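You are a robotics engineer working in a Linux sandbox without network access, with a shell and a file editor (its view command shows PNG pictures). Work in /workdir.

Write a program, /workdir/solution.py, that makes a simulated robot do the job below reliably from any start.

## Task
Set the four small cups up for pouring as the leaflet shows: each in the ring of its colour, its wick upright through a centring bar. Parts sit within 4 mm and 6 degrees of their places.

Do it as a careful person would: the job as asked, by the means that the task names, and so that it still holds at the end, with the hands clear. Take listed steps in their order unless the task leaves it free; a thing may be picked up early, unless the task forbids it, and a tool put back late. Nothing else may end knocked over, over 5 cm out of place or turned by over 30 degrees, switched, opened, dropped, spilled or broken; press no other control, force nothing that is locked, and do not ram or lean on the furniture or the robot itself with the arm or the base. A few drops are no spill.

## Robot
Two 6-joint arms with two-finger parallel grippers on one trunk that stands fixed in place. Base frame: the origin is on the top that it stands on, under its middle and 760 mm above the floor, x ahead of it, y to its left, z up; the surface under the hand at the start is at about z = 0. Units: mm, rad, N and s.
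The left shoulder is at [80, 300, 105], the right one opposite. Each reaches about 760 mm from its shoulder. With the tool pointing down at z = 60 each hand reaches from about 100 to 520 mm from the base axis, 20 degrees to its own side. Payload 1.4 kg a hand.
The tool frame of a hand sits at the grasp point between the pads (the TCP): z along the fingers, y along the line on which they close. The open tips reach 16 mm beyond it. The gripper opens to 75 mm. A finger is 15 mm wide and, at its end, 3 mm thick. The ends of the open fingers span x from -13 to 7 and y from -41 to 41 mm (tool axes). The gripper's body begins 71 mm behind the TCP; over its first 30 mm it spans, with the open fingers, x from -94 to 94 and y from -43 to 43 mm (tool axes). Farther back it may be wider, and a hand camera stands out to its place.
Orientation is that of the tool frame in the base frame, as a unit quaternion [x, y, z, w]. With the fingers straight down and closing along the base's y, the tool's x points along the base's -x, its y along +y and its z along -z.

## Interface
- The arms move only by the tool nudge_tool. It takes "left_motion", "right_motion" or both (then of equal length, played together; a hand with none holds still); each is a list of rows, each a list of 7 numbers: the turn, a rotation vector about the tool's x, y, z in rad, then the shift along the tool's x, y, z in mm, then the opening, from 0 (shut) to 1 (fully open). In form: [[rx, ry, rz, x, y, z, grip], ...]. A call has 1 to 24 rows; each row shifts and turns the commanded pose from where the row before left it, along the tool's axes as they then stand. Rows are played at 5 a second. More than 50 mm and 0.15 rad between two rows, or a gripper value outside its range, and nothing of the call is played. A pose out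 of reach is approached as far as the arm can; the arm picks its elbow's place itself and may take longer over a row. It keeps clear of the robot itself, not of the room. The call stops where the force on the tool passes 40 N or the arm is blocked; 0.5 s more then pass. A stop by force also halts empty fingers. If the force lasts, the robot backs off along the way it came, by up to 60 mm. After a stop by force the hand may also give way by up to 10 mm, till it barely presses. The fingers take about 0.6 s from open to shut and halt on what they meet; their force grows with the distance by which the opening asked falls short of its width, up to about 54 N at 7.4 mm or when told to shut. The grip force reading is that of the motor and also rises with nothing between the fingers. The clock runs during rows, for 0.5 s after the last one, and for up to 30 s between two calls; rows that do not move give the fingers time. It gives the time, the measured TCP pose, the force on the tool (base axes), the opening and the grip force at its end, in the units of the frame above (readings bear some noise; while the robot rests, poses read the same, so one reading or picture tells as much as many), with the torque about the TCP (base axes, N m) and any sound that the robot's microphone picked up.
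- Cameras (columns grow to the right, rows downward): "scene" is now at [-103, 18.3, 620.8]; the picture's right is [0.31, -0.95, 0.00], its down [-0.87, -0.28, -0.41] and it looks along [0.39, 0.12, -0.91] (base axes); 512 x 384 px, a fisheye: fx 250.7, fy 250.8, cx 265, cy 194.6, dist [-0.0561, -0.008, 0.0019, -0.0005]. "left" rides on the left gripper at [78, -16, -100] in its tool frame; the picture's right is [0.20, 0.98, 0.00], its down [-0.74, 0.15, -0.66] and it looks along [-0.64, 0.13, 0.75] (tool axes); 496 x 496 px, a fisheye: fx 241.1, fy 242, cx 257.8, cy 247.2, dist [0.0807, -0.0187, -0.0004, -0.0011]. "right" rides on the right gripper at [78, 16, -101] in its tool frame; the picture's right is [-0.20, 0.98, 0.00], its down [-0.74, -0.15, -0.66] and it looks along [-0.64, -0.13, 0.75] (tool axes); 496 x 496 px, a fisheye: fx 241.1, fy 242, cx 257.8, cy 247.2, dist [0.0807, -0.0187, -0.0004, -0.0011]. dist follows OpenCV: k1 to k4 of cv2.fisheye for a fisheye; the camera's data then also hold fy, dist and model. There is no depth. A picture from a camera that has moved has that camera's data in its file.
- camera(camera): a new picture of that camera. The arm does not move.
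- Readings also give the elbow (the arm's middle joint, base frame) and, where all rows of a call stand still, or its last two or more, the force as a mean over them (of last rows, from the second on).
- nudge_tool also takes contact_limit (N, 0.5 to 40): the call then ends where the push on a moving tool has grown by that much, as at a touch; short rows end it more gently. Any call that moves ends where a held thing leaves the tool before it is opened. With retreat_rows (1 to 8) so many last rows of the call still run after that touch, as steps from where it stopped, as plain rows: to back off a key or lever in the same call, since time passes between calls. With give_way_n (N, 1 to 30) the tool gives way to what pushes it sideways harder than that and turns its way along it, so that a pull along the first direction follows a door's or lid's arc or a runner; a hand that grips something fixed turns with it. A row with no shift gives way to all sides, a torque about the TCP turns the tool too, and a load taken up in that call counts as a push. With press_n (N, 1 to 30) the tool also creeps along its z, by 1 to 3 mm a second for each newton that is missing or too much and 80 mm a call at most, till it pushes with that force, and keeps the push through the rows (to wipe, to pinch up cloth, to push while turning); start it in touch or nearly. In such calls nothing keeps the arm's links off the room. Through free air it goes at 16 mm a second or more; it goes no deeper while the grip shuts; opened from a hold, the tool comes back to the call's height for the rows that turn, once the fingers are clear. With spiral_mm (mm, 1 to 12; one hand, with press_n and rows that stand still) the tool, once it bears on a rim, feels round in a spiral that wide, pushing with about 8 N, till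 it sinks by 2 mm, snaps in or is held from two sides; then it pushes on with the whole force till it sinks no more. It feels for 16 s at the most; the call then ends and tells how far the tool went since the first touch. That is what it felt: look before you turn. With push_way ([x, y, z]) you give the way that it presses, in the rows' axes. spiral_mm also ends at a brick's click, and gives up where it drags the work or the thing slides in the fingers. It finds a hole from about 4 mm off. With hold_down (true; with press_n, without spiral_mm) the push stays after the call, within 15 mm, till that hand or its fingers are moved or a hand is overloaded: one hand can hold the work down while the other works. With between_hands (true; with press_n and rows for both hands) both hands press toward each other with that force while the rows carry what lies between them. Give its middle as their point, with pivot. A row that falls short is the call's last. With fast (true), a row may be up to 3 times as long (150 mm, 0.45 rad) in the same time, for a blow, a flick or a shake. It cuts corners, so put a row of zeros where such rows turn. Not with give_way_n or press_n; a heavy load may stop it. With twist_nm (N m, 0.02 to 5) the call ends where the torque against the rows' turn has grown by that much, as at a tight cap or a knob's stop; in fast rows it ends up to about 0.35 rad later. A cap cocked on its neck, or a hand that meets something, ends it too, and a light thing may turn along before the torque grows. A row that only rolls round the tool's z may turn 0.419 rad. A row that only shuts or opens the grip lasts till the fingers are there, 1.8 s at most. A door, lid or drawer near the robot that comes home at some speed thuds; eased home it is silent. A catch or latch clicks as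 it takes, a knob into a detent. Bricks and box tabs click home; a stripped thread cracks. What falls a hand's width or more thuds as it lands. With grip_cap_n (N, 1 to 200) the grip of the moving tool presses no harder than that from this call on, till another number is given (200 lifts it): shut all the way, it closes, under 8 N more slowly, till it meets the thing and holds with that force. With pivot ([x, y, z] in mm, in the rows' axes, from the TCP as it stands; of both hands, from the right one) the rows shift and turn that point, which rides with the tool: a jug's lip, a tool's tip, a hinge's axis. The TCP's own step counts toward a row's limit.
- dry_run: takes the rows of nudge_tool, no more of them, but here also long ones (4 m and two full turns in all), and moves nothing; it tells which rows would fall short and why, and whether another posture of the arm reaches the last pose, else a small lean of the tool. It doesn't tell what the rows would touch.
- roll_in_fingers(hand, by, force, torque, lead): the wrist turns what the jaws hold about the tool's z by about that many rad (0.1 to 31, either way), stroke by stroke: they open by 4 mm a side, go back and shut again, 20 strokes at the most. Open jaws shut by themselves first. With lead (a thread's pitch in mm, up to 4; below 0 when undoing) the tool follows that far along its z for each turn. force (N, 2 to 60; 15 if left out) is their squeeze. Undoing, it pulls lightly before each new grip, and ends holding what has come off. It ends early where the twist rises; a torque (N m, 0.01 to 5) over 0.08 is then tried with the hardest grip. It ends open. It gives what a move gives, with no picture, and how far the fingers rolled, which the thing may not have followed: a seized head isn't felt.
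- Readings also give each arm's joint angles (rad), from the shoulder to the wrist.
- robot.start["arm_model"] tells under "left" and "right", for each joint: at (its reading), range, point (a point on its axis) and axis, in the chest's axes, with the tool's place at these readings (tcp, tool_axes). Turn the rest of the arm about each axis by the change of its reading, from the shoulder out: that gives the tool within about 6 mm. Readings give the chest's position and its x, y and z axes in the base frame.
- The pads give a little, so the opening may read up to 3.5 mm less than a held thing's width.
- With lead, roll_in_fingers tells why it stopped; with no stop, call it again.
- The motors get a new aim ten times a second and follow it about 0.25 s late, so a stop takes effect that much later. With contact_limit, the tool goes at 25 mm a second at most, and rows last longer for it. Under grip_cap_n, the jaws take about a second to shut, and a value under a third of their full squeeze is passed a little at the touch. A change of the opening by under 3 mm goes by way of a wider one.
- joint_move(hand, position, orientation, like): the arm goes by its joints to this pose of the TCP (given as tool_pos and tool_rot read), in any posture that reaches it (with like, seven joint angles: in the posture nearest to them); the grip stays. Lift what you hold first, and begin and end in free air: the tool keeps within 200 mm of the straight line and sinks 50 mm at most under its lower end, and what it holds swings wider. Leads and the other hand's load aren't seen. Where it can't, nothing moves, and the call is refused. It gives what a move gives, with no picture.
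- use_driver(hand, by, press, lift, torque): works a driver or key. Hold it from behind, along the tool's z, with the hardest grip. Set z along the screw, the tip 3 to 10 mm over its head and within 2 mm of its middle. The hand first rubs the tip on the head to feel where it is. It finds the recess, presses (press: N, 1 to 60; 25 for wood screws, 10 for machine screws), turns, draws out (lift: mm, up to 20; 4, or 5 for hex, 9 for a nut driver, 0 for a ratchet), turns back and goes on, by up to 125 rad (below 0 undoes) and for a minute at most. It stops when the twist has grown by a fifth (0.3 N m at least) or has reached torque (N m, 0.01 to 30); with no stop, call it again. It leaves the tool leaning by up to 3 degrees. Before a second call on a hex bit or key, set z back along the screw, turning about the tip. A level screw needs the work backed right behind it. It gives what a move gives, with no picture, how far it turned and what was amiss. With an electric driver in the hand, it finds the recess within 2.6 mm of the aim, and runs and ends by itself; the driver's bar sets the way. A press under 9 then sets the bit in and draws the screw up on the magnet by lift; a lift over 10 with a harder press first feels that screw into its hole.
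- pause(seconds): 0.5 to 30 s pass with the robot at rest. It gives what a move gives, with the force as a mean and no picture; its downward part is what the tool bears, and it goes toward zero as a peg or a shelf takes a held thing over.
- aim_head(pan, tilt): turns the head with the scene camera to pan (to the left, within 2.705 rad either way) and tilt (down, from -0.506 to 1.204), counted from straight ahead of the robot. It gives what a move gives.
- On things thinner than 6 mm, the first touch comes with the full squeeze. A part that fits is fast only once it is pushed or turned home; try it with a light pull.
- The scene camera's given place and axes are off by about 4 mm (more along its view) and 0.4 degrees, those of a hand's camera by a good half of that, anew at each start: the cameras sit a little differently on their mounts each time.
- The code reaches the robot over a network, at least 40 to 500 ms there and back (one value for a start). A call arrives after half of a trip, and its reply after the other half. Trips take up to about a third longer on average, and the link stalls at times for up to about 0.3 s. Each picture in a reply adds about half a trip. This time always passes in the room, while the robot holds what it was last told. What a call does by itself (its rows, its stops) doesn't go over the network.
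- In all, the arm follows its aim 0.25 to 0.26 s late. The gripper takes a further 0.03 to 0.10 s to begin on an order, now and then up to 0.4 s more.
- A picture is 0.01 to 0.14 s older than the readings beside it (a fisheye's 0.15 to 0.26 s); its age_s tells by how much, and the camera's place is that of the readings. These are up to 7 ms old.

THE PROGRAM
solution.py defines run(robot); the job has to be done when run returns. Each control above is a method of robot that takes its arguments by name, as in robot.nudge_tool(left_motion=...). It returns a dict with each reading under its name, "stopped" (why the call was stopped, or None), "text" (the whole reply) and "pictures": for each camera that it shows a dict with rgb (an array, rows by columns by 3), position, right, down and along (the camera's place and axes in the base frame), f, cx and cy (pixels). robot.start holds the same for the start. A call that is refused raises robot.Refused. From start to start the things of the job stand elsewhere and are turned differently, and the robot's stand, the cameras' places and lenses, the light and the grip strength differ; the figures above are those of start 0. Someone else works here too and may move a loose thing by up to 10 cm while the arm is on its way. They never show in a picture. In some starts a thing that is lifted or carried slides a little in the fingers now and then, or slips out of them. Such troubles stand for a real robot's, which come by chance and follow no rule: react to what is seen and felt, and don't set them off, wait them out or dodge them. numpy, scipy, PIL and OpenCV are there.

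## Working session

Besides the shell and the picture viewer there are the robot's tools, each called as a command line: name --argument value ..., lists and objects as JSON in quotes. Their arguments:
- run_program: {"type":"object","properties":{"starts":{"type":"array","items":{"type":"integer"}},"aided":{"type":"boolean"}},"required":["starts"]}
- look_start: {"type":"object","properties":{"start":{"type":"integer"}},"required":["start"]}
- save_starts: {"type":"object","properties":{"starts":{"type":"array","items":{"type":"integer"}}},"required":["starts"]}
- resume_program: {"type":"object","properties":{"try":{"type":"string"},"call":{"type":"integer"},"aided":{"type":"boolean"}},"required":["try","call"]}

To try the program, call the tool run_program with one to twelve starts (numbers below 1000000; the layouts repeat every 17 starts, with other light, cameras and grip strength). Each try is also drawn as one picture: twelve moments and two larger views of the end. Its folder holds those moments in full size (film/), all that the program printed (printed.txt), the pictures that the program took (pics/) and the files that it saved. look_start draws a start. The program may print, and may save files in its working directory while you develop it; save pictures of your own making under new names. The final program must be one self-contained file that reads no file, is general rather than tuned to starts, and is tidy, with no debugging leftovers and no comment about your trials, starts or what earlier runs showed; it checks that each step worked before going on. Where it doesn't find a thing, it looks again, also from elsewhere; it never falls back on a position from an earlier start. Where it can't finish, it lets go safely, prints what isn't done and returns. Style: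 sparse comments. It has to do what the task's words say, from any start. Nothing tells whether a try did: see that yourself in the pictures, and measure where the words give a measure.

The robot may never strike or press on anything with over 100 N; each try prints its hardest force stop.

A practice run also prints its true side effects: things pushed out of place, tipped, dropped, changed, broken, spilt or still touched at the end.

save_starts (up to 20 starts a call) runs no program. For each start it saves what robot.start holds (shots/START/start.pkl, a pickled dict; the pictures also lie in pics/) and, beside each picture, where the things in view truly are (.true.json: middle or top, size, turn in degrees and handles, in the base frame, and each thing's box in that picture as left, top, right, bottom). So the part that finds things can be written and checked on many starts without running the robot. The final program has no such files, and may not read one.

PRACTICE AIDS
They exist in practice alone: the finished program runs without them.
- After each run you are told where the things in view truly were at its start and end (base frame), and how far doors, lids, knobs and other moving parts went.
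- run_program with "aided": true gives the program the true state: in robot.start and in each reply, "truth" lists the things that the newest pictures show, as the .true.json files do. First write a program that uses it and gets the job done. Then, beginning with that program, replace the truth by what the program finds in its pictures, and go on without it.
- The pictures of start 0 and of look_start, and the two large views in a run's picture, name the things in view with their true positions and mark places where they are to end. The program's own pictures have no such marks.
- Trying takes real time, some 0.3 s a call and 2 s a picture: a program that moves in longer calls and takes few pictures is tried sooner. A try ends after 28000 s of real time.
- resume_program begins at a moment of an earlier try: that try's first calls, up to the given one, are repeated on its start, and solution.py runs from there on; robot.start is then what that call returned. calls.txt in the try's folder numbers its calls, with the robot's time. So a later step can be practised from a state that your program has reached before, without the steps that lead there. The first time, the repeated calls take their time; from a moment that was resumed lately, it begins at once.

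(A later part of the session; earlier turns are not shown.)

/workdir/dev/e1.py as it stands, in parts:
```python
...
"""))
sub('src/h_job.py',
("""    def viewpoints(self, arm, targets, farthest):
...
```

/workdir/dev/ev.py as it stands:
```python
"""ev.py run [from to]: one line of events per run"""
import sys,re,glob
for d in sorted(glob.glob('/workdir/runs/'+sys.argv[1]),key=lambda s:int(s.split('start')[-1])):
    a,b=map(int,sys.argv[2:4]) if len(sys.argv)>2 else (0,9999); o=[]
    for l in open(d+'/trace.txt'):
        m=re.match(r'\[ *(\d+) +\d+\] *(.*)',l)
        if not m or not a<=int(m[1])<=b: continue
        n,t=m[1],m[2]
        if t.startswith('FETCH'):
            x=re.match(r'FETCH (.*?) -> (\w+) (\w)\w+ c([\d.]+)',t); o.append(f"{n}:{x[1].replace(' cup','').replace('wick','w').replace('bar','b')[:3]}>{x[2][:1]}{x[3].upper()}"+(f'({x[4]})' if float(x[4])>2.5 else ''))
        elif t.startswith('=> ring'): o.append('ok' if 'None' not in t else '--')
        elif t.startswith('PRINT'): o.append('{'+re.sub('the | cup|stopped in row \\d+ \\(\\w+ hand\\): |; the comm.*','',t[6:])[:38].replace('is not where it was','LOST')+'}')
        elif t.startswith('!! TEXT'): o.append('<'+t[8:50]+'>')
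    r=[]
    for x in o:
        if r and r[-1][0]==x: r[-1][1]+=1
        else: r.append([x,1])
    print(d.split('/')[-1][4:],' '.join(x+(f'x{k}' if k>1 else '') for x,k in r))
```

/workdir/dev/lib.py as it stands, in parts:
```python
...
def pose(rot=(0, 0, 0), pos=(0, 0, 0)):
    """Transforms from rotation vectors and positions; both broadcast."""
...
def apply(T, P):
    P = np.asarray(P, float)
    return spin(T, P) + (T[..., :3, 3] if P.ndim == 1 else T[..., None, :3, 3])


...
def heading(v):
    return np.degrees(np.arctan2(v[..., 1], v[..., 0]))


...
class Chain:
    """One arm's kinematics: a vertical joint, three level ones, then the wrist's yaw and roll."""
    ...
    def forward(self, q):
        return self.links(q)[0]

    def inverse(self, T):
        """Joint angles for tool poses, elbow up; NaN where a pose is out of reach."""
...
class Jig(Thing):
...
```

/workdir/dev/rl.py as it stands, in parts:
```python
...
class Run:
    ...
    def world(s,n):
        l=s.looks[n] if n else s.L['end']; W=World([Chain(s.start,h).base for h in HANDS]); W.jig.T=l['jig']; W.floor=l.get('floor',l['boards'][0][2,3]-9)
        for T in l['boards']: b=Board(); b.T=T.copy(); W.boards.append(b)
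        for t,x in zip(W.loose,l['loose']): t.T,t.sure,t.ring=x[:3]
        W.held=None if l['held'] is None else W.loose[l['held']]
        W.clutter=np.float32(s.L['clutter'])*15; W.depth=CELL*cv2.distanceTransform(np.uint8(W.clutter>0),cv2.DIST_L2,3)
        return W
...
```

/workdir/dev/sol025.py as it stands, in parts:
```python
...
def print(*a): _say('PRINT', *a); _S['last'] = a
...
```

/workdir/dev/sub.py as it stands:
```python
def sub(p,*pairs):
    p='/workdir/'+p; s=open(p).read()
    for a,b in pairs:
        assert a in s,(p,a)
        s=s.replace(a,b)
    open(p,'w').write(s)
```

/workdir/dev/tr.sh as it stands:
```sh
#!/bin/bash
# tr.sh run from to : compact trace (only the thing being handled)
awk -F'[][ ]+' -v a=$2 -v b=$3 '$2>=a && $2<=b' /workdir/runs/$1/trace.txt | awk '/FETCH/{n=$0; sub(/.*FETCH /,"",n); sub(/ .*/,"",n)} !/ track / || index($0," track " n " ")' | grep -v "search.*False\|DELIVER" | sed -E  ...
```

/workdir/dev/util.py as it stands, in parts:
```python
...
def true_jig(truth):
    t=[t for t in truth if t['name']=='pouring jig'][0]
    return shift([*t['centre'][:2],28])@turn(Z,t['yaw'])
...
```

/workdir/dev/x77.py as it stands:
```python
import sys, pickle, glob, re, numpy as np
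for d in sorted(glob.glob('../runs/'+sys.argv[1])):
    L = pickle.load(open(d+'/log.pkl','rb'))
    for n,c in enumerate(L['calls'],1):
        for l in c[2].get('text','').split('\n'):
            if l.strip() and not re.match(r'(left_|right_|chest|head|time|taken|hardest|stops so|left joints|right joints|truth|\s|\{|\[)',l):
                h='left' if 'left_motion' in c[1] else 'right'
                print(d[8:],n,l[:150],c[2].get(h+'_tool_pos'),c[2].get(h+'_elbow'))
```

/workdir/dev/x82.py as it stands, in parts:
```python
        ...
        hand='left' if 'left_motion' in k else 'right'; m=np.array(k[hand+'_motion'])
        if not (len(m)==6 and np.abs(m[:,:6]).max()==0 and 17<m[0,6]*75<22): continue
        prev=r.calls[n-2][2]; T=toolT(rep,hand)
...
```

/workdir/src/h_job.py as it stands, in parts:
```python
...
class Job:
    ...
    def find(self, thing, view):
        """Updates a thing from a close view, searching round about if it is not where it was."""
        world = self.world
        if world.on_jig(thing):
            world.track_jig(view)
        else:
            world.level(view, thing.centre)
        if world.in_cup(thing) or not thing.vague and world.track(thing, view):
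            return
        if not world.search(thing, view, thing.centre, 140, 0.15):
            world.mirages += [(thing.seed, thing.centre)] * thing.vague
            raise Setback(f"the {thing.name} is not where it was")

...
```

```bash
cd /workdir/dev; python ev.py '026*' | sed 's/ {alls, wicks and bars are in place}/ DONE/'; python x77.py '026*'; sed -i 's/17<m\[0,6\]\*75<22/17<m[0,6]*75<24/' x82.py; timeout 300 python x82.py '026*' | awk 'NR<=2 || 1' | cut -c1-150 | head -70
```

```text
start306 52:pin>pL(7.5) -- 80:pin>pL ok 103:blu>bL ok 124:ora>oL ok 145:gre>gL ok 164:w3>gR ok 192:w1>oR -- 233:w1>oL ok 262:w0>pR ok 286:w2>bR ok 312:b3>gL ok 346:b0>oL -- 379:b2>pR ok 406:b1>bR ok 462:b0>NL(7.0) -- 505:b0>oL ok DONE
start308 49:pin>pL(6.2) -- 76:pin>pR(2.8) ok 101:blu>bL ok 126:ora>oL ok 145:gre>gL ok 166:w1>gR ok 191:w0>oR ok 220:w2>pR -- 256:w2>pL ok 285:w3>bR -- 328:w3>bL ok 359:b0>gL ok 385:b1>oR {bar has met something on its way down} -- 427:b1>oR -- 454:b1>oL ok 485:b3>pL ok 513:b2>bR ok DONE
start309 78:pin>pL ok 101:blu>bL(6.5) -- 127:blu>bR(2.7) ok 154:gre>gL ok 178:ora>oL ok 199:w2>gR ok 227:w1>oR ok 256:w0>pR ok 280:w3>bR ok 304:b3>gL ok 332:b0>oR ok 364:b1>pR ok 390:b2>bR ok DONE
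start310 43:pin>pL(6.6) -- 71:pin>pR(2.7) ok 98:blu>bR ok 121:gre>gL {green has met something on its way dow} ok 160:ora>oR ok 189:w0>gR ok 220:w2>oR ok 251:w3>pR ok 277:w1>bR ok 303:b2>gR ok 328:b0>oR(9.8) -- 360:b0>oR ok 386:b1>pR ok 416:b3>bR(2.9) ok DONE
start312 44:pin>pL ok 66:blu>bR(5.8) -- 95:blu>bR ok 118:gre>gL ok 145:ora>oL ok 168:w0>gR ok 197:w2>oR ok 227:w1>pR ok 256:w3>bR ok 290:b0>gR ok 313:b1>oR ok 343:b3>pR ok 370:b2>bR ok DONE
start313 63:pin>pR ok 91:blu>bL(5.1) {blue has met something on its way down} -- 131:blu>bR ok 161:gre>gL ok 190:ora>oR ok 224:w0>gR ok 257:w3>oR ok 290:w1>pR ok 321:w2>bR ok 351:b0>oR ok 388:b1>gR ok 412:b2>bR ok 446:b3>pR ok DONE
start315 46:blu>bR ok 71:pin>pL(4.2) ok 101:ora>oR ok 124:gre>gR ok 145:w1>gR ok 169:w2>oR -- 198:w0>pR ok 228:w3>bR ok 258:b1>gR ok 289:b0>oR ok 313:b3>pR ok 343:b2>bR ok DONE
start316 47:pin>pL ok 70:blu>bL ok 93:gre>gL ok 115:ora>oL ok 136:w1>gR ok 171:w0>oR ok 205:w3>pR ok 234:w2>bR ok 262:b1>gL ok 303:b2>oR(14.3) -- 334:b2>oL ok 362:b0>pR ok 393:b3>bR ok DONE
start317 51:pin>pL(4.2) ok 79:blu>bL ok 104:gre>gL(3.9) -- 132:gre>gL(2.7) ok 159:ora>oL ok 179:w0>gR ok 208:w1>oR ok 237:w2>pR ok 264:w3>bR ok 295:b1>oL ok 325:b0>gL ok 356:b2>bR ok 391:b3>pL(3.1) ok DONE
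start320 72:pin>pL(5.4) ok 101:blu>bL ok 123:gre>gL(6.2) -- 149:gre>gL(3.0) ok 175:ora>oL ok 201:w0>gR ok 231:w1>oR ok 263:w2>pR ok 292:w3>bR ok 318:b0>gL ok 348:b1>pR ok 377:b3>oR(16.6) {can't multiply sequence by non-int of } 399:b3>oR ok 435:b2>bR ok DONE
start321 48:pin>pL ok 71:blu>bR(6.1) -- 95:blu>bR ok 118:gre>gR ok 138:ora>oL(2.6) ok 163:w0>gR ok 192:w2>oR ok 220:w1>pR ok 247:w3>bR ok 273:b1>gR ok 302:b0>oR ok 325:b3>pR(3.3) ok 360:b2>bR ok DONE
start322 60:pin>pL {pink has met something on its way down} ok 94:blu>bL(10.9) {hand finds no way in} 97:gre>gL ok 119:ora>oL(5.9) -- 143:blu>bL(15.0) {hand finds no way in} 147:ora>oL ok {no way to take blue} 178:blu>bL(14.6) <left hand out of reach, approached as far > {left arm fell short} {no way to take blue} 190:blu>bL(16.6) {hand finds no way in} {no way to take blue} 202:blu>bL(19.9) -- 234:blu>bL(8.5) -- 261:blu>bR ok 288:w0>gR ok 317:w1>oR ok 341:w3>pR ok 367:w2>bR ok 393:b0>gR ok 419:b1>oR(5.4) ok 452:b3>bR(6.6) -- 489:b3>NR(5.7) -- 530:b2>pL(10.8) ok 564:b3>bL ok DONE
026_start322 182 left hand out of reach, approached as far as the arm can: row 10 (row 10: joint 4 at its end (1 is at the shoulder); short by 21.0 mm and 0.122 rad) [122.2, 406.9, 198.5] [-12.7, 187.5, 320.9]
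50
(array([ 0,  0,  1,  1, 16, 30,  1,  0,  0,  1,  0,  0,  0,  0,  0,  0]), array([-40, -35, -30, -25, -20, -15, -10,  -5,   0,   5,  10,  15,  20,  25,
-25.7 026_start315 373 r seat [23.2  0.1  8.2] pitch 37 tipz [9.4 3.5] barz 75.0 cup tilt 0 0 0 bar moved [0. 0. 0.] dz -1.4
-21.7 026_start320 460 r seat [19.4  0.1 11.7] pitch 29 tipz [7.  2.2] barz 74.0 cup tilt 0 0 0 bar moved [0. 0. 1.] dz -0.5
-19.7 026_start317 353 l seat [16.6 -0.5 14.4] pitch 8 tipz [ 1.2 -0.2] barz 76.0 cup tilt 0 3 0 bar moved [ 0. -1.  0.] dz -0.6
-18.8 026_start321 382 r seat [15.2  0.1  9. ] pitch 36 tipz [ 5.1 -0.8] barz 75.0 cup tilt 0 0 0 bar moved [1. 0. 0.] dz -1.3
-18.0 026_start308 542 r seat [16.  -0.1 11.4] pitch 36 tipz [7.5 1.6] barz 75.0 cup tilt 0 0 0 bar moved [0. 1. 0.] dz -1.8
-17.8 026_start320 432 r seat [15.2  0.1 11.8] pitch 31 tipz [5.8 0.6] barz 76.0 cup tilt 0 0 0 bar moved [ 0.  1. -1.] dz -1.5
-17.8 026_start313 441 r seat [15.   0.6 15.6] pitch 9 tipz [2.6 0.9] barz 76.0 cup tilt 1 0 0 bar moved [ 1.  2. -1.] dz -2.6
-17.5 026_start317 388 r seat [15.  -0.1 11.8] pitch 31 tipz [5.8 0.6] barz 75.0 cup tilt 0 0 0 bar moved [0. 1. 0.] dz -2.9
-17.2 026_start317 322 l seat [14.1 -0.4 13.9] pitch 6 tipz [-0.3 -1.3] barz 74.0 cup tilt 0 1 0 bar moved [0. 0. 1.] dz -1.6
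-17.2 026_start317 426 l seat [14.7 -0.8 14.3] pitch 20 tipz [4.6 1.1] barz 75.0 cup tilt 2 0 0 bar moved [0. 3. 1.] dz -2.6
-17.0 026_start310 442 r seat [14.3  0.1 12.8] pitch 26 tipz [4.6 0.3] barz 75.0 cup tilt 0 0 0 bar moved [1. 1. 0.] dz -0.9
-16.4 026_start310 413 r seat [13.4  0.2 16.6] pitch 1 tipz [0.3 0.5] barz 73.0 cup tilt 1 0 0 bar moved [0. 1. 2.] dz -1.2
-16.3 026_start309 359 r seat [14.1 -0.4 11.9] pitch 35 tipz [6.5 0.7] barz 77.0 cup tilt 0 0 0 bar moved [ 0.  1. -1.] dz 0.0
-16.3 026_start313 385 r seat [13.3  0.5 17.3] pitch 1 tipz [1.  1.2] barz 74.0 cup tilt 0 0 0 bar moved [0. 1. 1.] dz -1.7
-16.0 026_start315 310 r seat [13.5 -0.3 14.5] pitch 20 tipz [4.3 0.9] barz 75.0 cup tilt 3 1 0 bar moved [ 1. -5.  0.] dz -2.5
-15.5 026_start309 329 l seat [12.5 -0.2 16.7] pitch 1 tipz [0.9 0.8] barz 77.0 cup tilt 0 0 0 bar moved [ 0. -1.  0.] dz -1.0
-15.4 026_start316 293 l seat [12.3 -0.4 14.6] pitch 7 tipz [ 0.4 -0.8] barz 74.0 cup tilt 1 0 0 bar moved [1. 1. 2.] dz -2.0
-15.2 026_start306 425 r seat [12.6 -0.2 15.4] pitch 15 tipz [3.6 0.9] barz 76.0 cup tilt 0 0 0 bar moved [ 0.  0. -1.] dz -1.3
-14.7 026_start308 477 l seat [11.7 -0.3 16.9] pitch 2 tipz [0.7 0.8] barz 75.0 cup tilt 0 2 0 bar moved [ 1. -1.  0.] dz -2.0
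-14.7 026_start316 390 r seat [11.6  0.4 13.6] pitch 15 tipz [ 1.4 -1.2] barz 74.0 cup tilt 1 0 0 bar moved [0. 1. 3.] dz -5.6
-14.7 026_start322 414 r seat [12.5 -0.1 15.6] pitch 21 tipz [5.1 1.5] barz 77.0 cup tilt 0 0 0 bar moved [0. 1. 0.] dz -2.4
-14.6 026_start309 413 r seat [12.2 -0.1 15.3] pitch 19 tipz [4.4 1.1] barz 78.0 cup tilt 0 0 0 bar moved [ 0.  0. -3.] dz -0.7
-14.5 026_start316 416 r seat [12.1  0.2 16.8] pitch 13 tipz [4.1 1.9] barz 76.0 cup tilt 1 0 0 bar moved [0. 2. 1.] dz -1.4
-14.5 026_start306 403 r seat [12.  -0.2 17.8] pitch 10 tipz [4.4 2.7] barz 75.0 cup tilt 1 0 0 bar moved [1. 2. 0.] dz -0.3
-14.5 026_start322 588 l seat [11.4 -0.8 13.6] pitch 16 tipz [ 1.8 -1. ] barz 74.0 cup tilt 1 0 0 bar moved [0. 3. 1.] dz -2.7
-14.3 026_start313 478 r seat [11.3  0.2 18.2] pitch 1 tipz [2.  2.1] barz 76.0 cup tilt 0 0 0 bar moved [ 0.  0. -1.] dz -0.4
-14.1 026_start320 345 l seat [11.  -0.7 14. ] pitch 7 tipz [-0.4 -1.5] barz 73.0 cup tilt 2 0 0 bar moved [-1.  3.  2.] dz -2.1
-14.0 026_start309 387 r seat [11.3 -0.1 16.3] pitch 11 tipz [3.  1.1] barz 76.0 cup tilt 2 0 0 bar moved [-1. -5. -1.] dz -2.2
-14.0 026_start322 449 r seat [11.4  0.2 16.8] pitch 11 tipz [3.5 1.6] barz 72.0 cup tilt 0 0 0 bar moved [0. 1. 5.] dz 0.0
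-13.9 026_start312 398 r seat [11.9 -0.1 19.5] pitch 12 tipz [6.6 4.5] barz 74.0 cup tilt 1 0 0 bar moved [-1.  1.  1.] dz -1.6
-13.8 026_start312 340 r seat [10.8 -0.  16.8] pitch 1 tipz [0.5 0.7] barz 76.0 cup tilt 3 0 0 bar moved [ 1.  4. -1.] dz -2.5
-13.8 026_start312 310 r seat [10.7 -0.  18.4] pitch 2 tipz [1.9 2.3] barz 75.0 cup tilt 1 0 0 bar moved [ 0. -1.  0.] dz -0.9
-13.8 026_start315 282 r seat [10.8 -0.1 16.6] pitch 1 tipz [0.5 0.6] barz 75.0 cup tilt 0 0 0 bar moved [0. 0. 0.] dz -2.5
-13.7 026_start308 382 l seat [10.6 -0.2 17.1] pitch 2 tipz [0.6 1. ] barz 74.0 cup tilt 1 0 0 bar moved [ 0. -1.  1.] dz -1.0
-13.4 026_start315 340 r seat [10.4 -0.1 18.1] pitch 1 tipz [1.8 2. ] barz 76.0 cup tilt 2 0 0 bar moved [ 2.  3. -1.] dz -1.5
-13.4 026_start306 368 l seat [10.7 -0.4 16.9] pitch 9 tipz [2.9 1.4] barz 77.0 cup tilt 0 0 0 bar moved [ 0.  0. -1.] dz -2.7
-13.4 026_start306 339 l seat [10.4 -0.5 18.3] pitch 1 tipz [2.5 2.4] barz 74.0 cup tilt 0 0 0 bar moved [ 0. -1.  1.] dz -1.5
-13.3 026_start316 359 l seat [10.4 -0.  16.7] pitch 5 tipz [1.8 1. ] barz 75.0 cup tilt 0 0 0 bar moved [ 0. -1.  2.] dz -2.3
-13.1 026_start320 374 r seat [10.5 -0.2 17.1] pitch 10 tipz [3.4 1.7] barz 76.0 cup tilt 0 0 0 bar moved [0. 0. 1.] dz -0.3
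-12.5 026_start308 506 l seat [10.1 -0.3 16.8] pitch 14 tipz [4.  1.5] barz 76.0 cup tilt 1 0 0 bar moved [ 1. -2. -1.] dz -2.2
-12.0 026_start321 322 r seat [ 8.9  0.4 18.4] pitch 6 tipz [1.2 2.2] barz 75.0 cup tilt 4 0 0 bar moved [2. 6. 0.] dz -1.5
-12.0 026_start310 383 r seat [ 9.1  0.2 16.3] pitch 5 tipz [1.2 0.5] barz 76.0 cup tilt 0 0 0 bar moved [ 0.  0. -1.] dz -1.8
-11.4 026_start310 325 r seat [ 8.4  0.1 19.4] pitch 1 tipz [3.1 3.3] barz 76.0 cup tilt 2 0 0 bar moved [ 1.  2. -1.] dz -1.0
-11.4 026_start321 297 r seat [ 8.1  0.2 18.8] pitch 7 tipz [1.4 2.6] barz 76.0 cup tilt 2 0 0 bar moved [ 2.  3. -1.] dz -2.0
-11.0 026_start313 409 r seat [ 8.   0.3 17.3] pitch 2 tipz [0.9 1.2] barz 76.0 cup tilt 2 0 0 bar moved [1. 3. 0.] dz -1.4
```

```bash
cd /workdir/dev; python - <<'E'
from sub import sub
sub('src/h_job.py',("""            world.mirages += [(thing.seed, thing.centre)] * thing.vague
""","""            if thing.vague:
                world.mirages.append((thing.seed, thing.centre))
"""))
E
grep -n "\] \* " ../src/*.py | grep -v "np\.\(ones\|eye\)" | grep "\] \* (\|\] \* bool\|\] \* [a-z]" | cut -c1-170; ./tr.sh 026_start320 377 400 150 | grep -v "level\|aimed\|grip\| jig True" | head; ./tr.sh 026_start308 398 480 150 | grep -v "level\|grip\| jig True" | head -60
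```

```text
../src/a_geom.py:56:    return pose(np.radians(degrees)[..., None] * np.asarray(axis, float))
../src/a_geom.py:103:    return np.linalg.norm(P - start - np.clip(dot(P - start, run) / dot(run, run), 0, 1)[..., None] * run, axis=-1)
../src/a_geom.py:143:        steps = pose((np.asarray(q) - self.zero)[..., None] * self.axis)
../src/b_view.py:75:        return self.middle + self.focal * c[..., :2] * (t / r)[..., None]
../src/b_view.py:146:    line = uv[:, None] + steps[:, None] * normal[:, None]
../src/b_view.py:166:    return uv + normal * (steps[pick[1]] + np.clip(fine, -0.3, 0.3))[:, None], normal, strength[pick] * seen, seen
../src/c_things.py:272:        way = np.abs(P + np.arange(2, 20, 2)[:, None, None] * sight - BAR_H * Z)
../src/c_things.py:273:        sunk = (P + np.arange(2, 20, 2)[:, None, None] * sight)[..., 2] < BAR_H
../src/d_arm.py:40:        return self.reading + self.errors[2] * (self.command - self.reading)
../src/d_arm.py:143:            friction = LEAD[0] + LEAD[1] * np.abs(self.load(aims))
../src/d_arm.py:147:                commands += [at + np.clip(lead, *0.8 * self.gains * friction[0])] * (i == 0) + [aims[i + 1] + lead]
../src/d_arm.py:194:        q, margin = self.solve(shift(heights[:, None] * way + aside)[:, None] @ about(apply(T, point), turn(side, leans)) @ T)
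../src/d_arm.py:206:        paths = [self.rise(T, heights, Z, point, slope * np.maximum(heights - 20, 0)[:, None] * out) for slope in (0, 0.3, 0.6)]
../src/d_arm.py:240:            q = reading + errors[2] * (command - reading)
../src/f_world.py:73:        view.holes = [(apply(self.jig.T, at), POCKET_R + 1) for at in self.jig.rings.values()] * (thing in self.cups)
../src/f_world.py:101:        for T in [settled] * bool(abs(drop) < 5) + [level]:
../src/h_job.py:144:                world.boards += [board] * bool(score > 0.25)
../src/h_job.py:224:            P = target + unit(ways)[:, None] * np.arange(45, 200, 8)[:, None]
[377 775] judge bar1 True pink 1 in jig [0.7 0.1 -0.2] sup 0.85 seen 1.00
[377 775] => ring pink in jig [47.8 -46.9 40.7]
[377 775] FETCH bar3 -> orange right c16.6 [601.9 -133.4 30.7] lean 27 j6 94 j7 32 m0.35 at [605.5 -132.1 12.5] tilt 90 yaw -20 | err [115.5 91.9 6.5]
[380 795] PRINT can't multiply sequence by non-int of type 'numpy.bool'
[380 795] RECOVER TypeError: can't multiply sequence by non-int of type 'numpy.bool'
[381 800] EXPLORE ['bar3']
[399 848] search bar3 True at [35. -126.1 5.5] tilt 0 yaw 79 | err [-8. -4.1 -0.5] tt 0
[399 848] FETCH bar3 -> orange right c1.1 [36. -121.1 18.9] lean 25 j6 99 j7 20 m0.11 at [35. -126.1 5.5] tilt 0 yaw 79 | err [-8. -4.1 -0.5] tt 0
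[398 951] aimed [-0.2 0.5 -1.2]
[401 957] feel sup 0.65 0.26 0.41 0.67 0.65 0.67 0.66 w 15.5 seat [12.4 0.2 13.5] z [-49.7 -0. -86.8] at [433. -139.8 42.4] tilt 1 yaw -22 | err [5. 3
[403 963] feel sup 0.60 0.34 0.59 0.60 0.60 0.59 0.60 w 15.5 seat [12.3 0.2 13.8] z [-50. 0.2 -86.6] at [283.8 166.4 167.2] tilt 3 yaw 85 | err [-1.2 
[405 966] feel sup 0.61 0.28 0.58 0.58 0.63 0.62 0.61 w 15.5 seat [12.4 0.1 14.3] z [-50.8 -0.7 -86.1] at [287.8 164.9 113.8] tilt 1 yaw 85 | err [-2.
[405 966] approached right c0.9 [286.6 166.5 87.1] lean 31 j6 78 j7 -21 m0.63 final=True
[406 969] aimed [-0.4 -0.1 -1.6]
[407 972] PRINT the bar has met something on its way down
[407 972] RECOVER <run_path>.Setback: the bar has met something on its way down
[408 972] feel sup 0.61 0.23 0.61 0.60 0.61 0.61 0.61 w 15.5 seat [12. 0.1 14.2] z [-49.6 -0.8 -86.9] at [291.6 172. 104.7] tilt 5 yaw 86 | err [-2.4 
[410 991] feel sup 0.50 0.28 0.52 0.51 0.50 0.49 0.50 0.23 0.15 0.25 0.45 0.49 0.37 0.27 0.15 0.21 0.27 0.31 0.30 0.33 0.30 0.39 0.51 0.50 0.43 0.40 0
[412 994] feel sup 0.54 0.25 0.60 0.60 0.60 0.60 0.60 w 15.5 seat [12.3 0.3 14. ] z [-49.8 -0.8 -86.7] at [337. -91.1 36.8] tilt 4 yaw 30 | err [3. 1.
[412 994] approached right c3.6 [343.3 -86.7 25.8] lean 30 j6 94 j7 7 m0.83
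[418 1005] aimed [1.2 -1. 0.3]
[419 1007] aimed [0.8 -0.4 1.2]
[423 1014] => ring None in jig [200.9 123.7 -17.4]
[425 1018] judge wick0 False orange 1 in jig [1.3 0.6 -0.1] sup 0.66 seen 0.62
[425 1018] judge orange cup True orange 1 in jig [0.4 -0.3 0.1] sup 0.71 seen 1.00
[427 1024] judge wick0 True orange 2 in jig [-0.6 -0.7 0.3] sup 0.68 seen 0.87
[427 1024] FETCH bar1 -> orange right c1.2 [345.9 -87.6 27.8] lean 30 j6 94 j7 7 m0.84 at [342.1 -89.8 14.4] tilt 0 yaw 30 | err [6.1 2.2 -0.6] tt 0
[430 1033] track bar1 True sup 0.77 seen 1.00 at [341. -90.4 14.4] tilt 0 yaw 30 | err [5. 1.6 -0.6] tt 0
[432 1036] track bar1 True sup 0.66 seen 1.00 at [340.8 -89. 13.6] tilt 0 yaw 30 | err [4.8 3. -1.4] tt 0
[432 1036] approached right c1.2 [344.5 -86.7 27. ] lean 30 j6 94 j7 7 m0.83
[436 1044] aimed [-0.1 -1.2 0.9]
[438 1048] aimed [-0. -0.5 -0.3]
[441 1054] feel sup 0.61 0.56 0.57 0.56 0.61 0.60 0.34 w 15.3 seat [13.1 0. 13.5] z [-50.1 -0.4 -86.5] at [342.4 -90.3 42.3] tilt 0 yaw 30 | err [5.4 
[443 1059] feel sup 0.30 0.28 0.30 0.28 0.38 0.34 0.34 0.36 0.32 0.51 0.53 0.40 0.36 0.19 0.26 0.15 0.46 0.32 0.48 0.43 0.42 0.56 0.57 0.54 0.46 0.21 
[445 1078] feel sup 0.51 0.36 0.39 0.52 0.51 0.52 0.55 0.18 0.27 0.24 0.39 0.60 0.60 0.31 0.22 0.24 0.54 0.43 0.61 0.27 0.37 0.42 0.49 0.64 0.63 0.50 
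[447 1083] feel sup 0.62 0.31 0.36 0.45 0.49 0.44 0.49 w 15.3 seat [15.4 0.1 18.7] z [-32. 0.5 -94.7] at [233.1 -88.2 39.4] tilt 2 yaw 59 | err [2.1 1
[447 1083] approached right c3.8 [237.7 -79.2 30.5] lean 19 j6 87 j7 -9 m0.68
[449 1087] aimed [-0.6 0.5 -0.9]
[450 1090] aimed [-1. 0. 1.1]
[454 1097] track bar1 True sup 0.78 seen 1.00 at [233.6 -85.6 14.6] tilt 0 yaw 60 | err [3.6 3.4 -0.4] tt 0
[454 1097] => ring None in jig [208.4 15.4 -17.1]
[454 1097] FETCH bar1 -> orange left c0.5 [229.3 -93. 26.6] lean 0 j6 90 j7 -49 m0.28 at [233.6 -85.6 14.6] tilt 0 yaw 60 | err [3.6 3.4 -0.4] tt 0
[460 1121] track bar1 True sup 0.75 seen 1.00 at [231.5 -89.6 18.8] tilt 0 yaw 60 | err [1.5 -0.6 3.8] tt 0
[462 1124] track bar1 True sup 0.71 seen 1.00 at [231.4 -90.8 18.6] tilt 0 yaw 60 | err [1.4 -1.8 3.6] tt 0
[462 1124] approached left c0.5 [227.1 -98.1 30.6] lean 0 j6 90 j7 -49 m0.25
[463 1127] aimed [-0.1 -0.5 1.4]
[466 1132] aimed [-0.2 -0.9 1.8]
[469 1138] feel sup 0.73 0.54 0.53 0.74 0.73 0.74 0.74 w 15.9 seat [12. -0.2 16.3] z [-0.2 0.8 -100. ] at [232.6 -88.5 48. ] tilt 0 yaw -121 | err [0.
[471 1143] feel sup 0.67 0.51 0.52 0.66 0.65 0.67 0.65 w 15.9 seat [12.4 -0.4 15.7] z [-1.2 0.3 -100. ] at [282.9 167.2 164.8] tilt 4 yaw -95 | err [-
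[473 1146] feel sup 0.58 0.48 0.48 0.57 0.56 0.57 0.57 w 15.9 seat [12.6 -0.5 15.5] z [-1.5 0.2 -100. ] at [285.6 165.7 115. ] tilt 1 yaw -95 | err [-
[473 1146] approached left c0.3 [285.7 153.1 86.3] lean 1 j6 90 j7 -55 m0.36 final=True
[473 1146] aimed [-0.4 -0.6 -1.1]
[475 1149] feel sup 0.51 0.45 0.44 0.45 0.52 0.52 0.52 0.20 0.24 0.23 0.26 0.49 0.46 0.35 0.21 0.11 0.35 0.33 0.29 0.33 0.37 0.42 0.44 0.52 0.52 0.39 
[475 1149] aimed [0. -1. -0.3]
[480 1160] track bar1 True sup 0.60 seen 1.00 at [284.8 165.5 78.4] tilt 0 yaw -91 | err [-1.2 5.5 3.4] tt 0
[480 1160] judge bar1 True orange 1 in jig [-0.3 -1.6 1.5] sup 0.67 seen 1.00
[480 1160] => ring orange in jig [-47.4 45.3 42.4]
```

View /workdir/runs/026_start320/film.png

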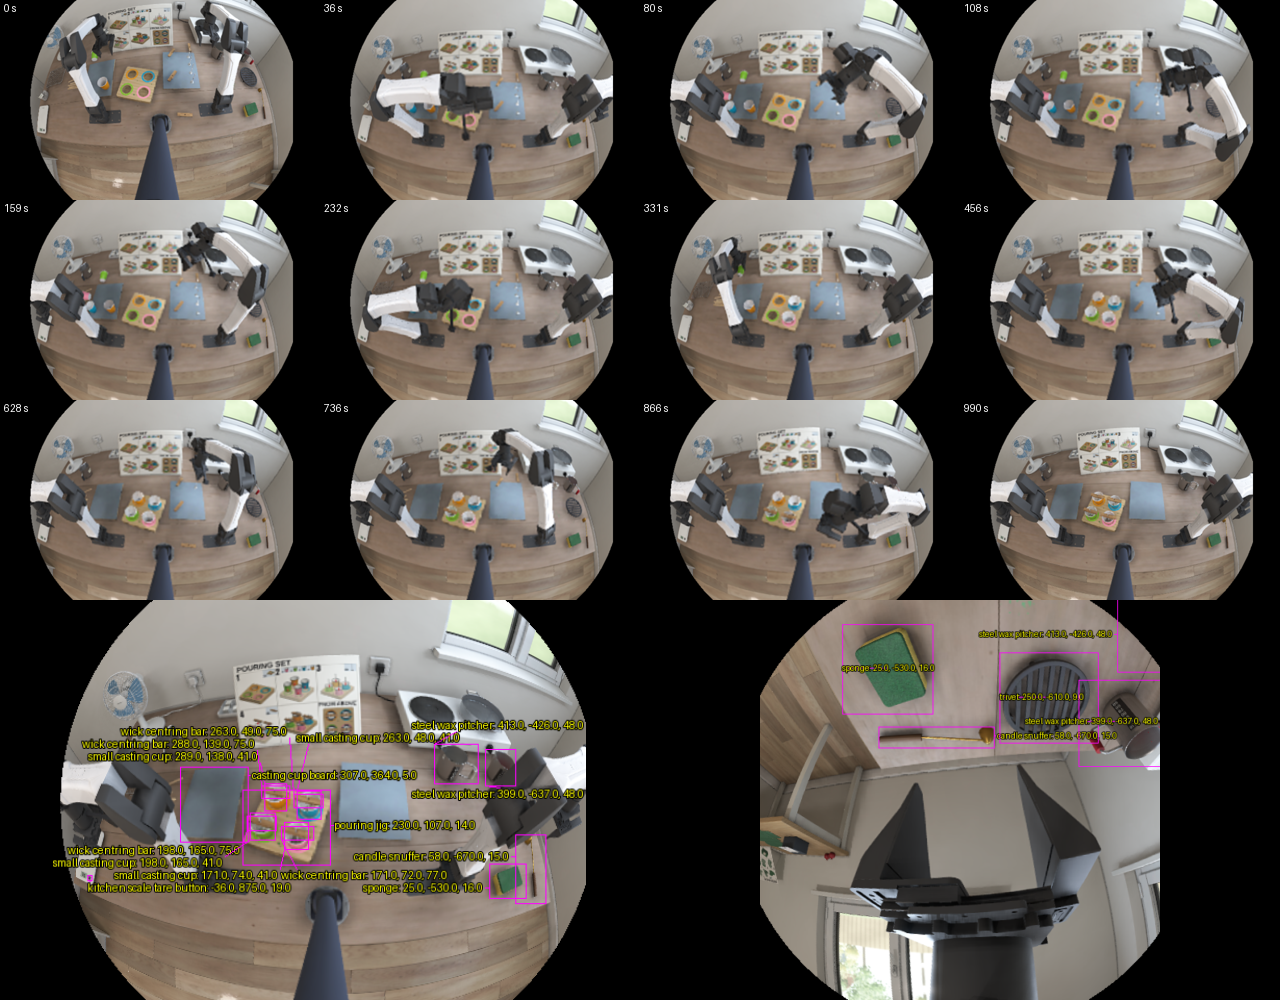

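```bash
cd /workdir/dev; cat > x87.py <<'E'
"""end state by the last truth seen for each place"""
from rl import *
for d in sorted(glob.glob(f'/workdir/runs/{sys.argv[1]}')):
    r=Run(os.path.basename(d)); last={}
    J=true_jig([c[2]['truth'] for c in r.calls if any(t['name']=='pouring jig' for t in c[2].get('truth') or [])][-1])
    for n,(c,k,rep) in enumerate(r.calls,1):
        for x in rep.get('truth') or []:
            z={'small casting cup':41,'short waxed wick':57,'wick centring bar':75}.get(x['name'])
            for ring,at in Jig.rings.items():
                e=np.array(x['centre'])-(apply(J,at)*[1,1,0]+(z or 0)*Z)
                if z and np.linalg.norm(e)<25: last[ring,z]=(np.linalg.norm(e),x['tilt'],abs((x['yaw']-heading(J[:3,0])+90)%180-90)*(z==75),len(r.calls)-n)
    A=np.array(list(last.values())); print(d[-8:],len(A),'max mm, tilt, yaw, age',A.max(0).round(1))
E
python x87.py '026*'; python - <<'E'
from rl import *
r=Run('026_start322'); c,k,rep=r.calls[181]; ch=Chain(r.start,'left'); print(ch.limits.T)
mv=[m for m in r.L['moves'] if m[0]<182 and m[1]=='left'][-1]; T=ch.forward(mv[2]); print(mv[0])
for i in range(mv[0],182):
    c,k,rep=r.calls[i]
    if c!='nudge_tool' or 'left_motion' not in k: print(c); continue
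    for row in k['left_motion']:
        T=T@pose(row[:3],row[3:6]); print(i+1,ch.inverse(T).round(2),T[:3,3].round())
print(rep['left_joint angles'])
E
./tr.sh 026_start322 94 235 150 | grep -v "level\|grip\| jig True\|feel\|judge\|aimed" | head -50
```

```text
start306 12 max mm, tilt, yaw, age [2.3 3.  1.  0. ]
start308 12 max mm, tilt, yaw, age [2.7 0.  5.  0. ]
start309 12 max mm, tilt, yaw, age [2.9 3.  1.  0. ]
start310 12 max mm, tilt, yaw, age [1.6 0.  1.  0. ]
start312 12 max mm, tilt, yaw, age [2.2 0.  1.  0. ]
start313 12 max mm, tilt, yaw, age [2.4 3.  0.  0. ]
start315 12 max mm, tilt, yaw, age [2.3 1.  2.  0. ]
start316 12 max mm, tilt, yaw, age [2.7 3.  0.  0. ]
start317 12 max mm, tilt, yaw, age [2.5 4.  1.  0. ]
start320 12 max mm, tilt, yaw, age [3.5 3.  1.  0. ]
start321 12 max mm, tilt, yaw, age [1.8 0.  1.  0. ]
start322 12 max mm, tilt, yaw, age [3.1 3.  1.  0. ]
[[-2.58 -1.54  0.03 -1.54  0.03 -2.06]
 [ 3.02  2.06  3.05  1.54  3.11  2.06]]
174
joint_move
nudge_tool
nudge_tool
camera
nudge_tool
nudge_tool
joint_move
182 [-1.47 -0.22  1.65  1.33  1.57  0.09] [ 89. 544. 216.]
182 [-1.43 -0.27  1.68  1.36  1.56  0.05] [ 95. 524. 217.]
182 [-1.37 -0.36  1.74  1.4   1.55 -0.01] [102. 497. 217.]
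182 [-1.33 -0.42  1.78  1.42  1.55 -0.04] [106. 479. 215.]
182 [-1.28 -0.47  1.82  1.44  1.55 -0.08] [108. 462. 213.]
182 [-1.22 -0.52  1.86  1.46  1.54 -0.11] [112. 444. 209.]
182 [-1.15 -0.58  1.9   1.48  1.54 -0.14] [114. 427. 205.]
182 [-1.08 -0.61  1.93  1.49  1.56 -0.16] [115. 416. 199.]
182 [-1.01 -0.64  1.96  1.51  1.58 -0.17] [115. 405. 194.]
182 [-0.85 -0.65  2.01  1.52  1.6  -0.14] [122. 388. 182.]
182 [-0.77 -0.64  2.03  1.52  1.61 -0.12] [126. 382. 175.]
182 [-0.69 -0.62  2.05  1.52  1.62 -0.1 ] [130. 376. 169.]
182 [-0.53 -0.57  2.09  1.46  1.65 -0.05] [149. 371. 155.]
182 [-0.37 -0.51  2.13  1.45  1.69  0.01] [156. 358. 141.]
182 [-0.22 -0.44  2.17  1.44  1.72  0.08] [161. 345. 128.]
182 [-0.08 -0.37  2.2   1.43  1.76  0.15] [163. 332. 114.]
182 [ 0.05 -0.3   2.23  1.42  1.79  0.22] [163. 322. 102.]
182 [ 0.16 -0.24  2.26  1.4   1.82  0.28] [161. 313.  92.]
182 [ 0.24 -0.19  2.28  1.39  1.84  0.33] [158. 307.  84.]
182 [ 0.31 -0.15  2.3   1.39  1.85  0.37] [155. 303.  78.]
182 [ 0.31 -0.15  2.3   1.39  1.85  0.37] [155. 303.  78.]
[-0.997, -0.614, 0.0, 1.93, 1.508, 1.569, -0.14]
[94 250] => ring pink in jig [48.5 -46.1 -19.5]
[94 250] FETCH blue cup -> blue left c10.9 [146.7 295.7 26.7] lean 38 j6 100 j7 11 m0.02 at [140.4 297.4 25.8] tilt 85 yaw 166 | err [1.4 1.4 0.8] tt 
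[96 267] track blue cup True sup 0.73 seen 1.00 at [137.9 300.2 24.5] tilt 82 yaw 168 | err [-1.1 4.2 -0.5] tt 83
[96 267] PRINT the hand finds no way in
[96 267] RECOVER <run_path>.Setback: the hand finds no way in
[97 272] FETCH green cup -> green left c0.3 [427.5 186.4 55. ] lean 15 j6 91 j7 2 m0.65 at [430.4 185.7 39.7] tilt 0 yaw -0 | err [-5.6 8.7 -0.3] tt 0
[99 290] track green cup True sup 0.71 seen 1.00 at [436. 182. 35.6] tilt 1 yaw 6 | err [-0. 5. -4.4] tt 0
[101 292] track green cup True sup 0.69 seen 1.00 at [434.5 182.5 35.5] tilt 1 yaw 6 | err [-1.5 5.5 -4.5] tt 0
[101 292] approached left c0.4 [431.9 182.8 50.8] lean 14 j6 93 j7 9 m0.62
[113 315] approached left c0.1 [169.8 25.1 57.7] lean 15 j6 91 j7 3 m0.62 final=True
[119 325] track green cup True sup 0.74 seen 1.00 at [172.9 19.8 41.8] tilt 0 yaw -80 | err [0.9 0.8 0.8] tt 0
[119 325] => ring green in jig [-46.6 -45.9 -18. ]
[119 325] FETCH orange cup -> orange left c5.9 [128.5 166.2 26.4] lean 8 j6 85 j7 37 m0.17 at [136.3 164.8 25.2] tilt 82 yaw 177 | err [-3.7 3.8 0.2] 
[121 358] track orange cup True sup 0.80 seen 1.00 at [138. 163.1 25.6] tilt 82 yaw 177 | err [-2. 2.1 0.6] tt 83
[123 361] track orange cup True sup 0.76 seen 1.00 at [137.5 162.4 25. ] tilt 82 yaw 177 | err [-2.5 1.4 0. ] tt 83
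[123 361] approached left c5.9 [129.7 163.9 26.1] lean 8 j6 85 j7 37 m0.19
[135 388] approached left c6.0 [244.1 175.4 35.3] lean 6 j6 96 j7 -85 m0.55
[143 403] track orange cup True sup 0.77 seen 1.00 at [238.3 171.4 33. ] tilt 84 yaw 45 | err [0.3 3.4 -1. ] tt 84
[143 403] => ring None in jig [-166.3 20.3 2. ]
[143 403] FETCH blue cup -> blue left c15.0 [145.4 299.4 24.4] lean 38 j6 100 j7 11 m0.01 at [139. 300.9 23.6] tilt 85 yaw 167 | err [0. 4.9 -1.4] tt 
[146 420] track blue cup True sup 0.81 seen 0.95 at [137.4 301.8 24.1] tilt 82 yaw 168 | err [-1.6 5.8 -0.9] tt 83
[146 420] PRINT the hand finds no way in
[146 420] RECOVER <run_path>.Setback: the hand finds no way in
[147 424] FETCH orange cup -> orange left c2.4 [243.9 181.5 35.2] lean 39 j6 62 j7 41 m0.31 at [234.2 172. 31.7] tilt 84 yaw 45 | err [-3.8 4. -2.3] t
[149 437] track orange cup True sup 0.85 seen 1.00 at [236.9 171.4 31.2] tilt 84 yaw 45 | err [-1.1 3.4 -2.8] tt 84
[151 440] track orange cup True sup 0.71 seen 1.00 at [235. 170. 30.2] tilt 86 yaw 45 | err [-3. 2. -3.8] tt 84
[151 440] approached left c2.6 [244.7 179.7 33.3] lean 41 j6 60 j7 41 m0.31
[161 461] approached left c1.5 [263.1 41.8 54.3] lean 44 j6 105 j7 18 m0.57 final=True
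[171 478] track orange cup True sup 0.66 seen 1.00 at [265.4 40.7 39.7] tilt 0 yaw -79 | err [2.4 3.7 -1.3] tt 0
[171 478] => ring orange in jig [-46.2 47. -17.9]
[171 478] PRINT no way to take the blue cup
[171 478] RECOVER <run_path>.Setback: no way to take the blue cup
[172 497] EXPLORE ['blue cup']
[178 517] search blue cup True at [142.4 301.1 25.9] tilt 82 yaw 172 | err [3.4 5.1 0.9] tt 83
[178 517] FETCH blue cup -> blue left c14.6 [148.6 299.8 26.1] lean 33 j6 101 j7 11 m0.02 at [142.4 301.1 25.9] tilt 82 yaw 172 | err [3.4 5.1 0.9] tt
[182 548] !! TEXT left hand out of reach, approached as far as the arm can: row 10 (row 10: joint 4 at its end (1 is at the shoulder); short by 21.0 m
[182 548] PRINT the left arm fell short
[182 548] RECOVER <run_path>.Setback: the left arm fell short
[184 552] PRINT no way to take the blue cup
[184 552] RECOVER <run_path>.Setback: no way to take the blue cup
[185 571] EXPLORE ['blue cup']
[190 584] search blue cup True at [142.1 301.4 24.5] tilt 83 yaw 173 | err [3.1 5.4 -0.5] tt 83
[190 584] FETCH blue cup -> blue left c16.6 [148.3 300. 24.8] lean 33 j6 101 j7 11 m0.02 at [142.1 301.4 24.5] tilt 83 yaw 173 | err [3.1 5.4 -0.5] tt
[195 622] track blue cup True sup 0.58 seen 0.91 at [137.5 300.5 22.4] tilt 83 yaw 173 | err [-1.5 4.5 -2.6] tt 83
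[195 622] PRINT the hand finds no way in
[195 622] RECOVER <run_path>.Setback: the hand finds no way in
[196 626] PRINT no way to take the blue cup
[196 626] RECOVER <run_path>.Setback: no way to take the blue cup
[197 644] EXPLORE ['blue cup']
[202 660] search blue cup True at [138.9 306.2 22.6] tilt 84 yaw 170 | err [-0.1 10.2 -2.4] tt 83
```

```bash
cd /workdir; cat build.sh; wc -l src/*.py; ./build.sh final; wc -l solution.py; awk '{ if (length($0) > 120) c++ } END { print c+0, "long lines" }' solution.py; grep -n "#" solution.py | head -80
```

```text
#!/bin/bash
# ./build.sh [final]  -> solution.py ; always refreshes dev/lib.py
cd /workdir
python - "$1" <<'P'
import glob,sys
s="\n\n\n".join(open(f).read().strip("\n") for f in sorted(glob.glob("src/?_*.py")))+"\n"
open("dev/lib.py","w").write(s)
if sys.argv[1]=="final": open("solution.py","w").write(s)
elif sys.argv[1]=="dev": open("solution.py","w").write(s+"\n\n"+open("dev/wrap.py").read())
P
  180 src/a_geom.py
  244 src/b_view.py
  299 src/c_things.py
  249 src/d_arm.py
   81 src/e_room.py
  231 src/f_world.py
  110 src/g_plan.py
  503 src/h_job.py
 1897 total
1911 solution.py
34 long lines
18:# Sizes in mm. The jig's frame lies on its top, with x from the orange ring to the blue one.
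28:# ---------------------------------------------------------------- geometry
183:# The hand cameras' mounts; by joint, the lead that a command needs over friction, bare and under load,
184:# and the share of that lead by which the drive gives.
191:# What the robot keeps apart: balls on the left hand (tool frame, with radii), and rods for the mast and its foot.
215:# ---------------------------------------------------------------- pictures
429:# ---------------------------------------------------------------- things
730:# ---------------------------------------------------------------- arms
981:# ---------------------------------------------------------------- height maps
1064:# ---------------------------------------------------------------- what is where
1081:        # The table's height as the hand last saw it; the arms' remaining errors make it vary from place to place.
1297:# ---------------------------------------------------------------- planning
1381:            # What has turned in the fingers may have to be let go of on an edge.
1409:# ---------------------------------------------------------------- the job
1413:# A fit or a plan that breaks down on an odd picture counts as a setback too.
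1429:    # ------------------------------------------------------------ moving
1510:    # ------------------------------------------------------------ looking
1695:    # ------------------------------------------------------------ handling
1729:            # Held askew, by its edges: it goes to the nearest flat spot first.
1769:            # A bar is threaded on the wick, looked at again just over the rim, and not shifted once it lies on that.
1779:                # What is to tip over has to stand on its edge before the fingers open.
1811:    # ------------------------------------------------------------ order of work
```

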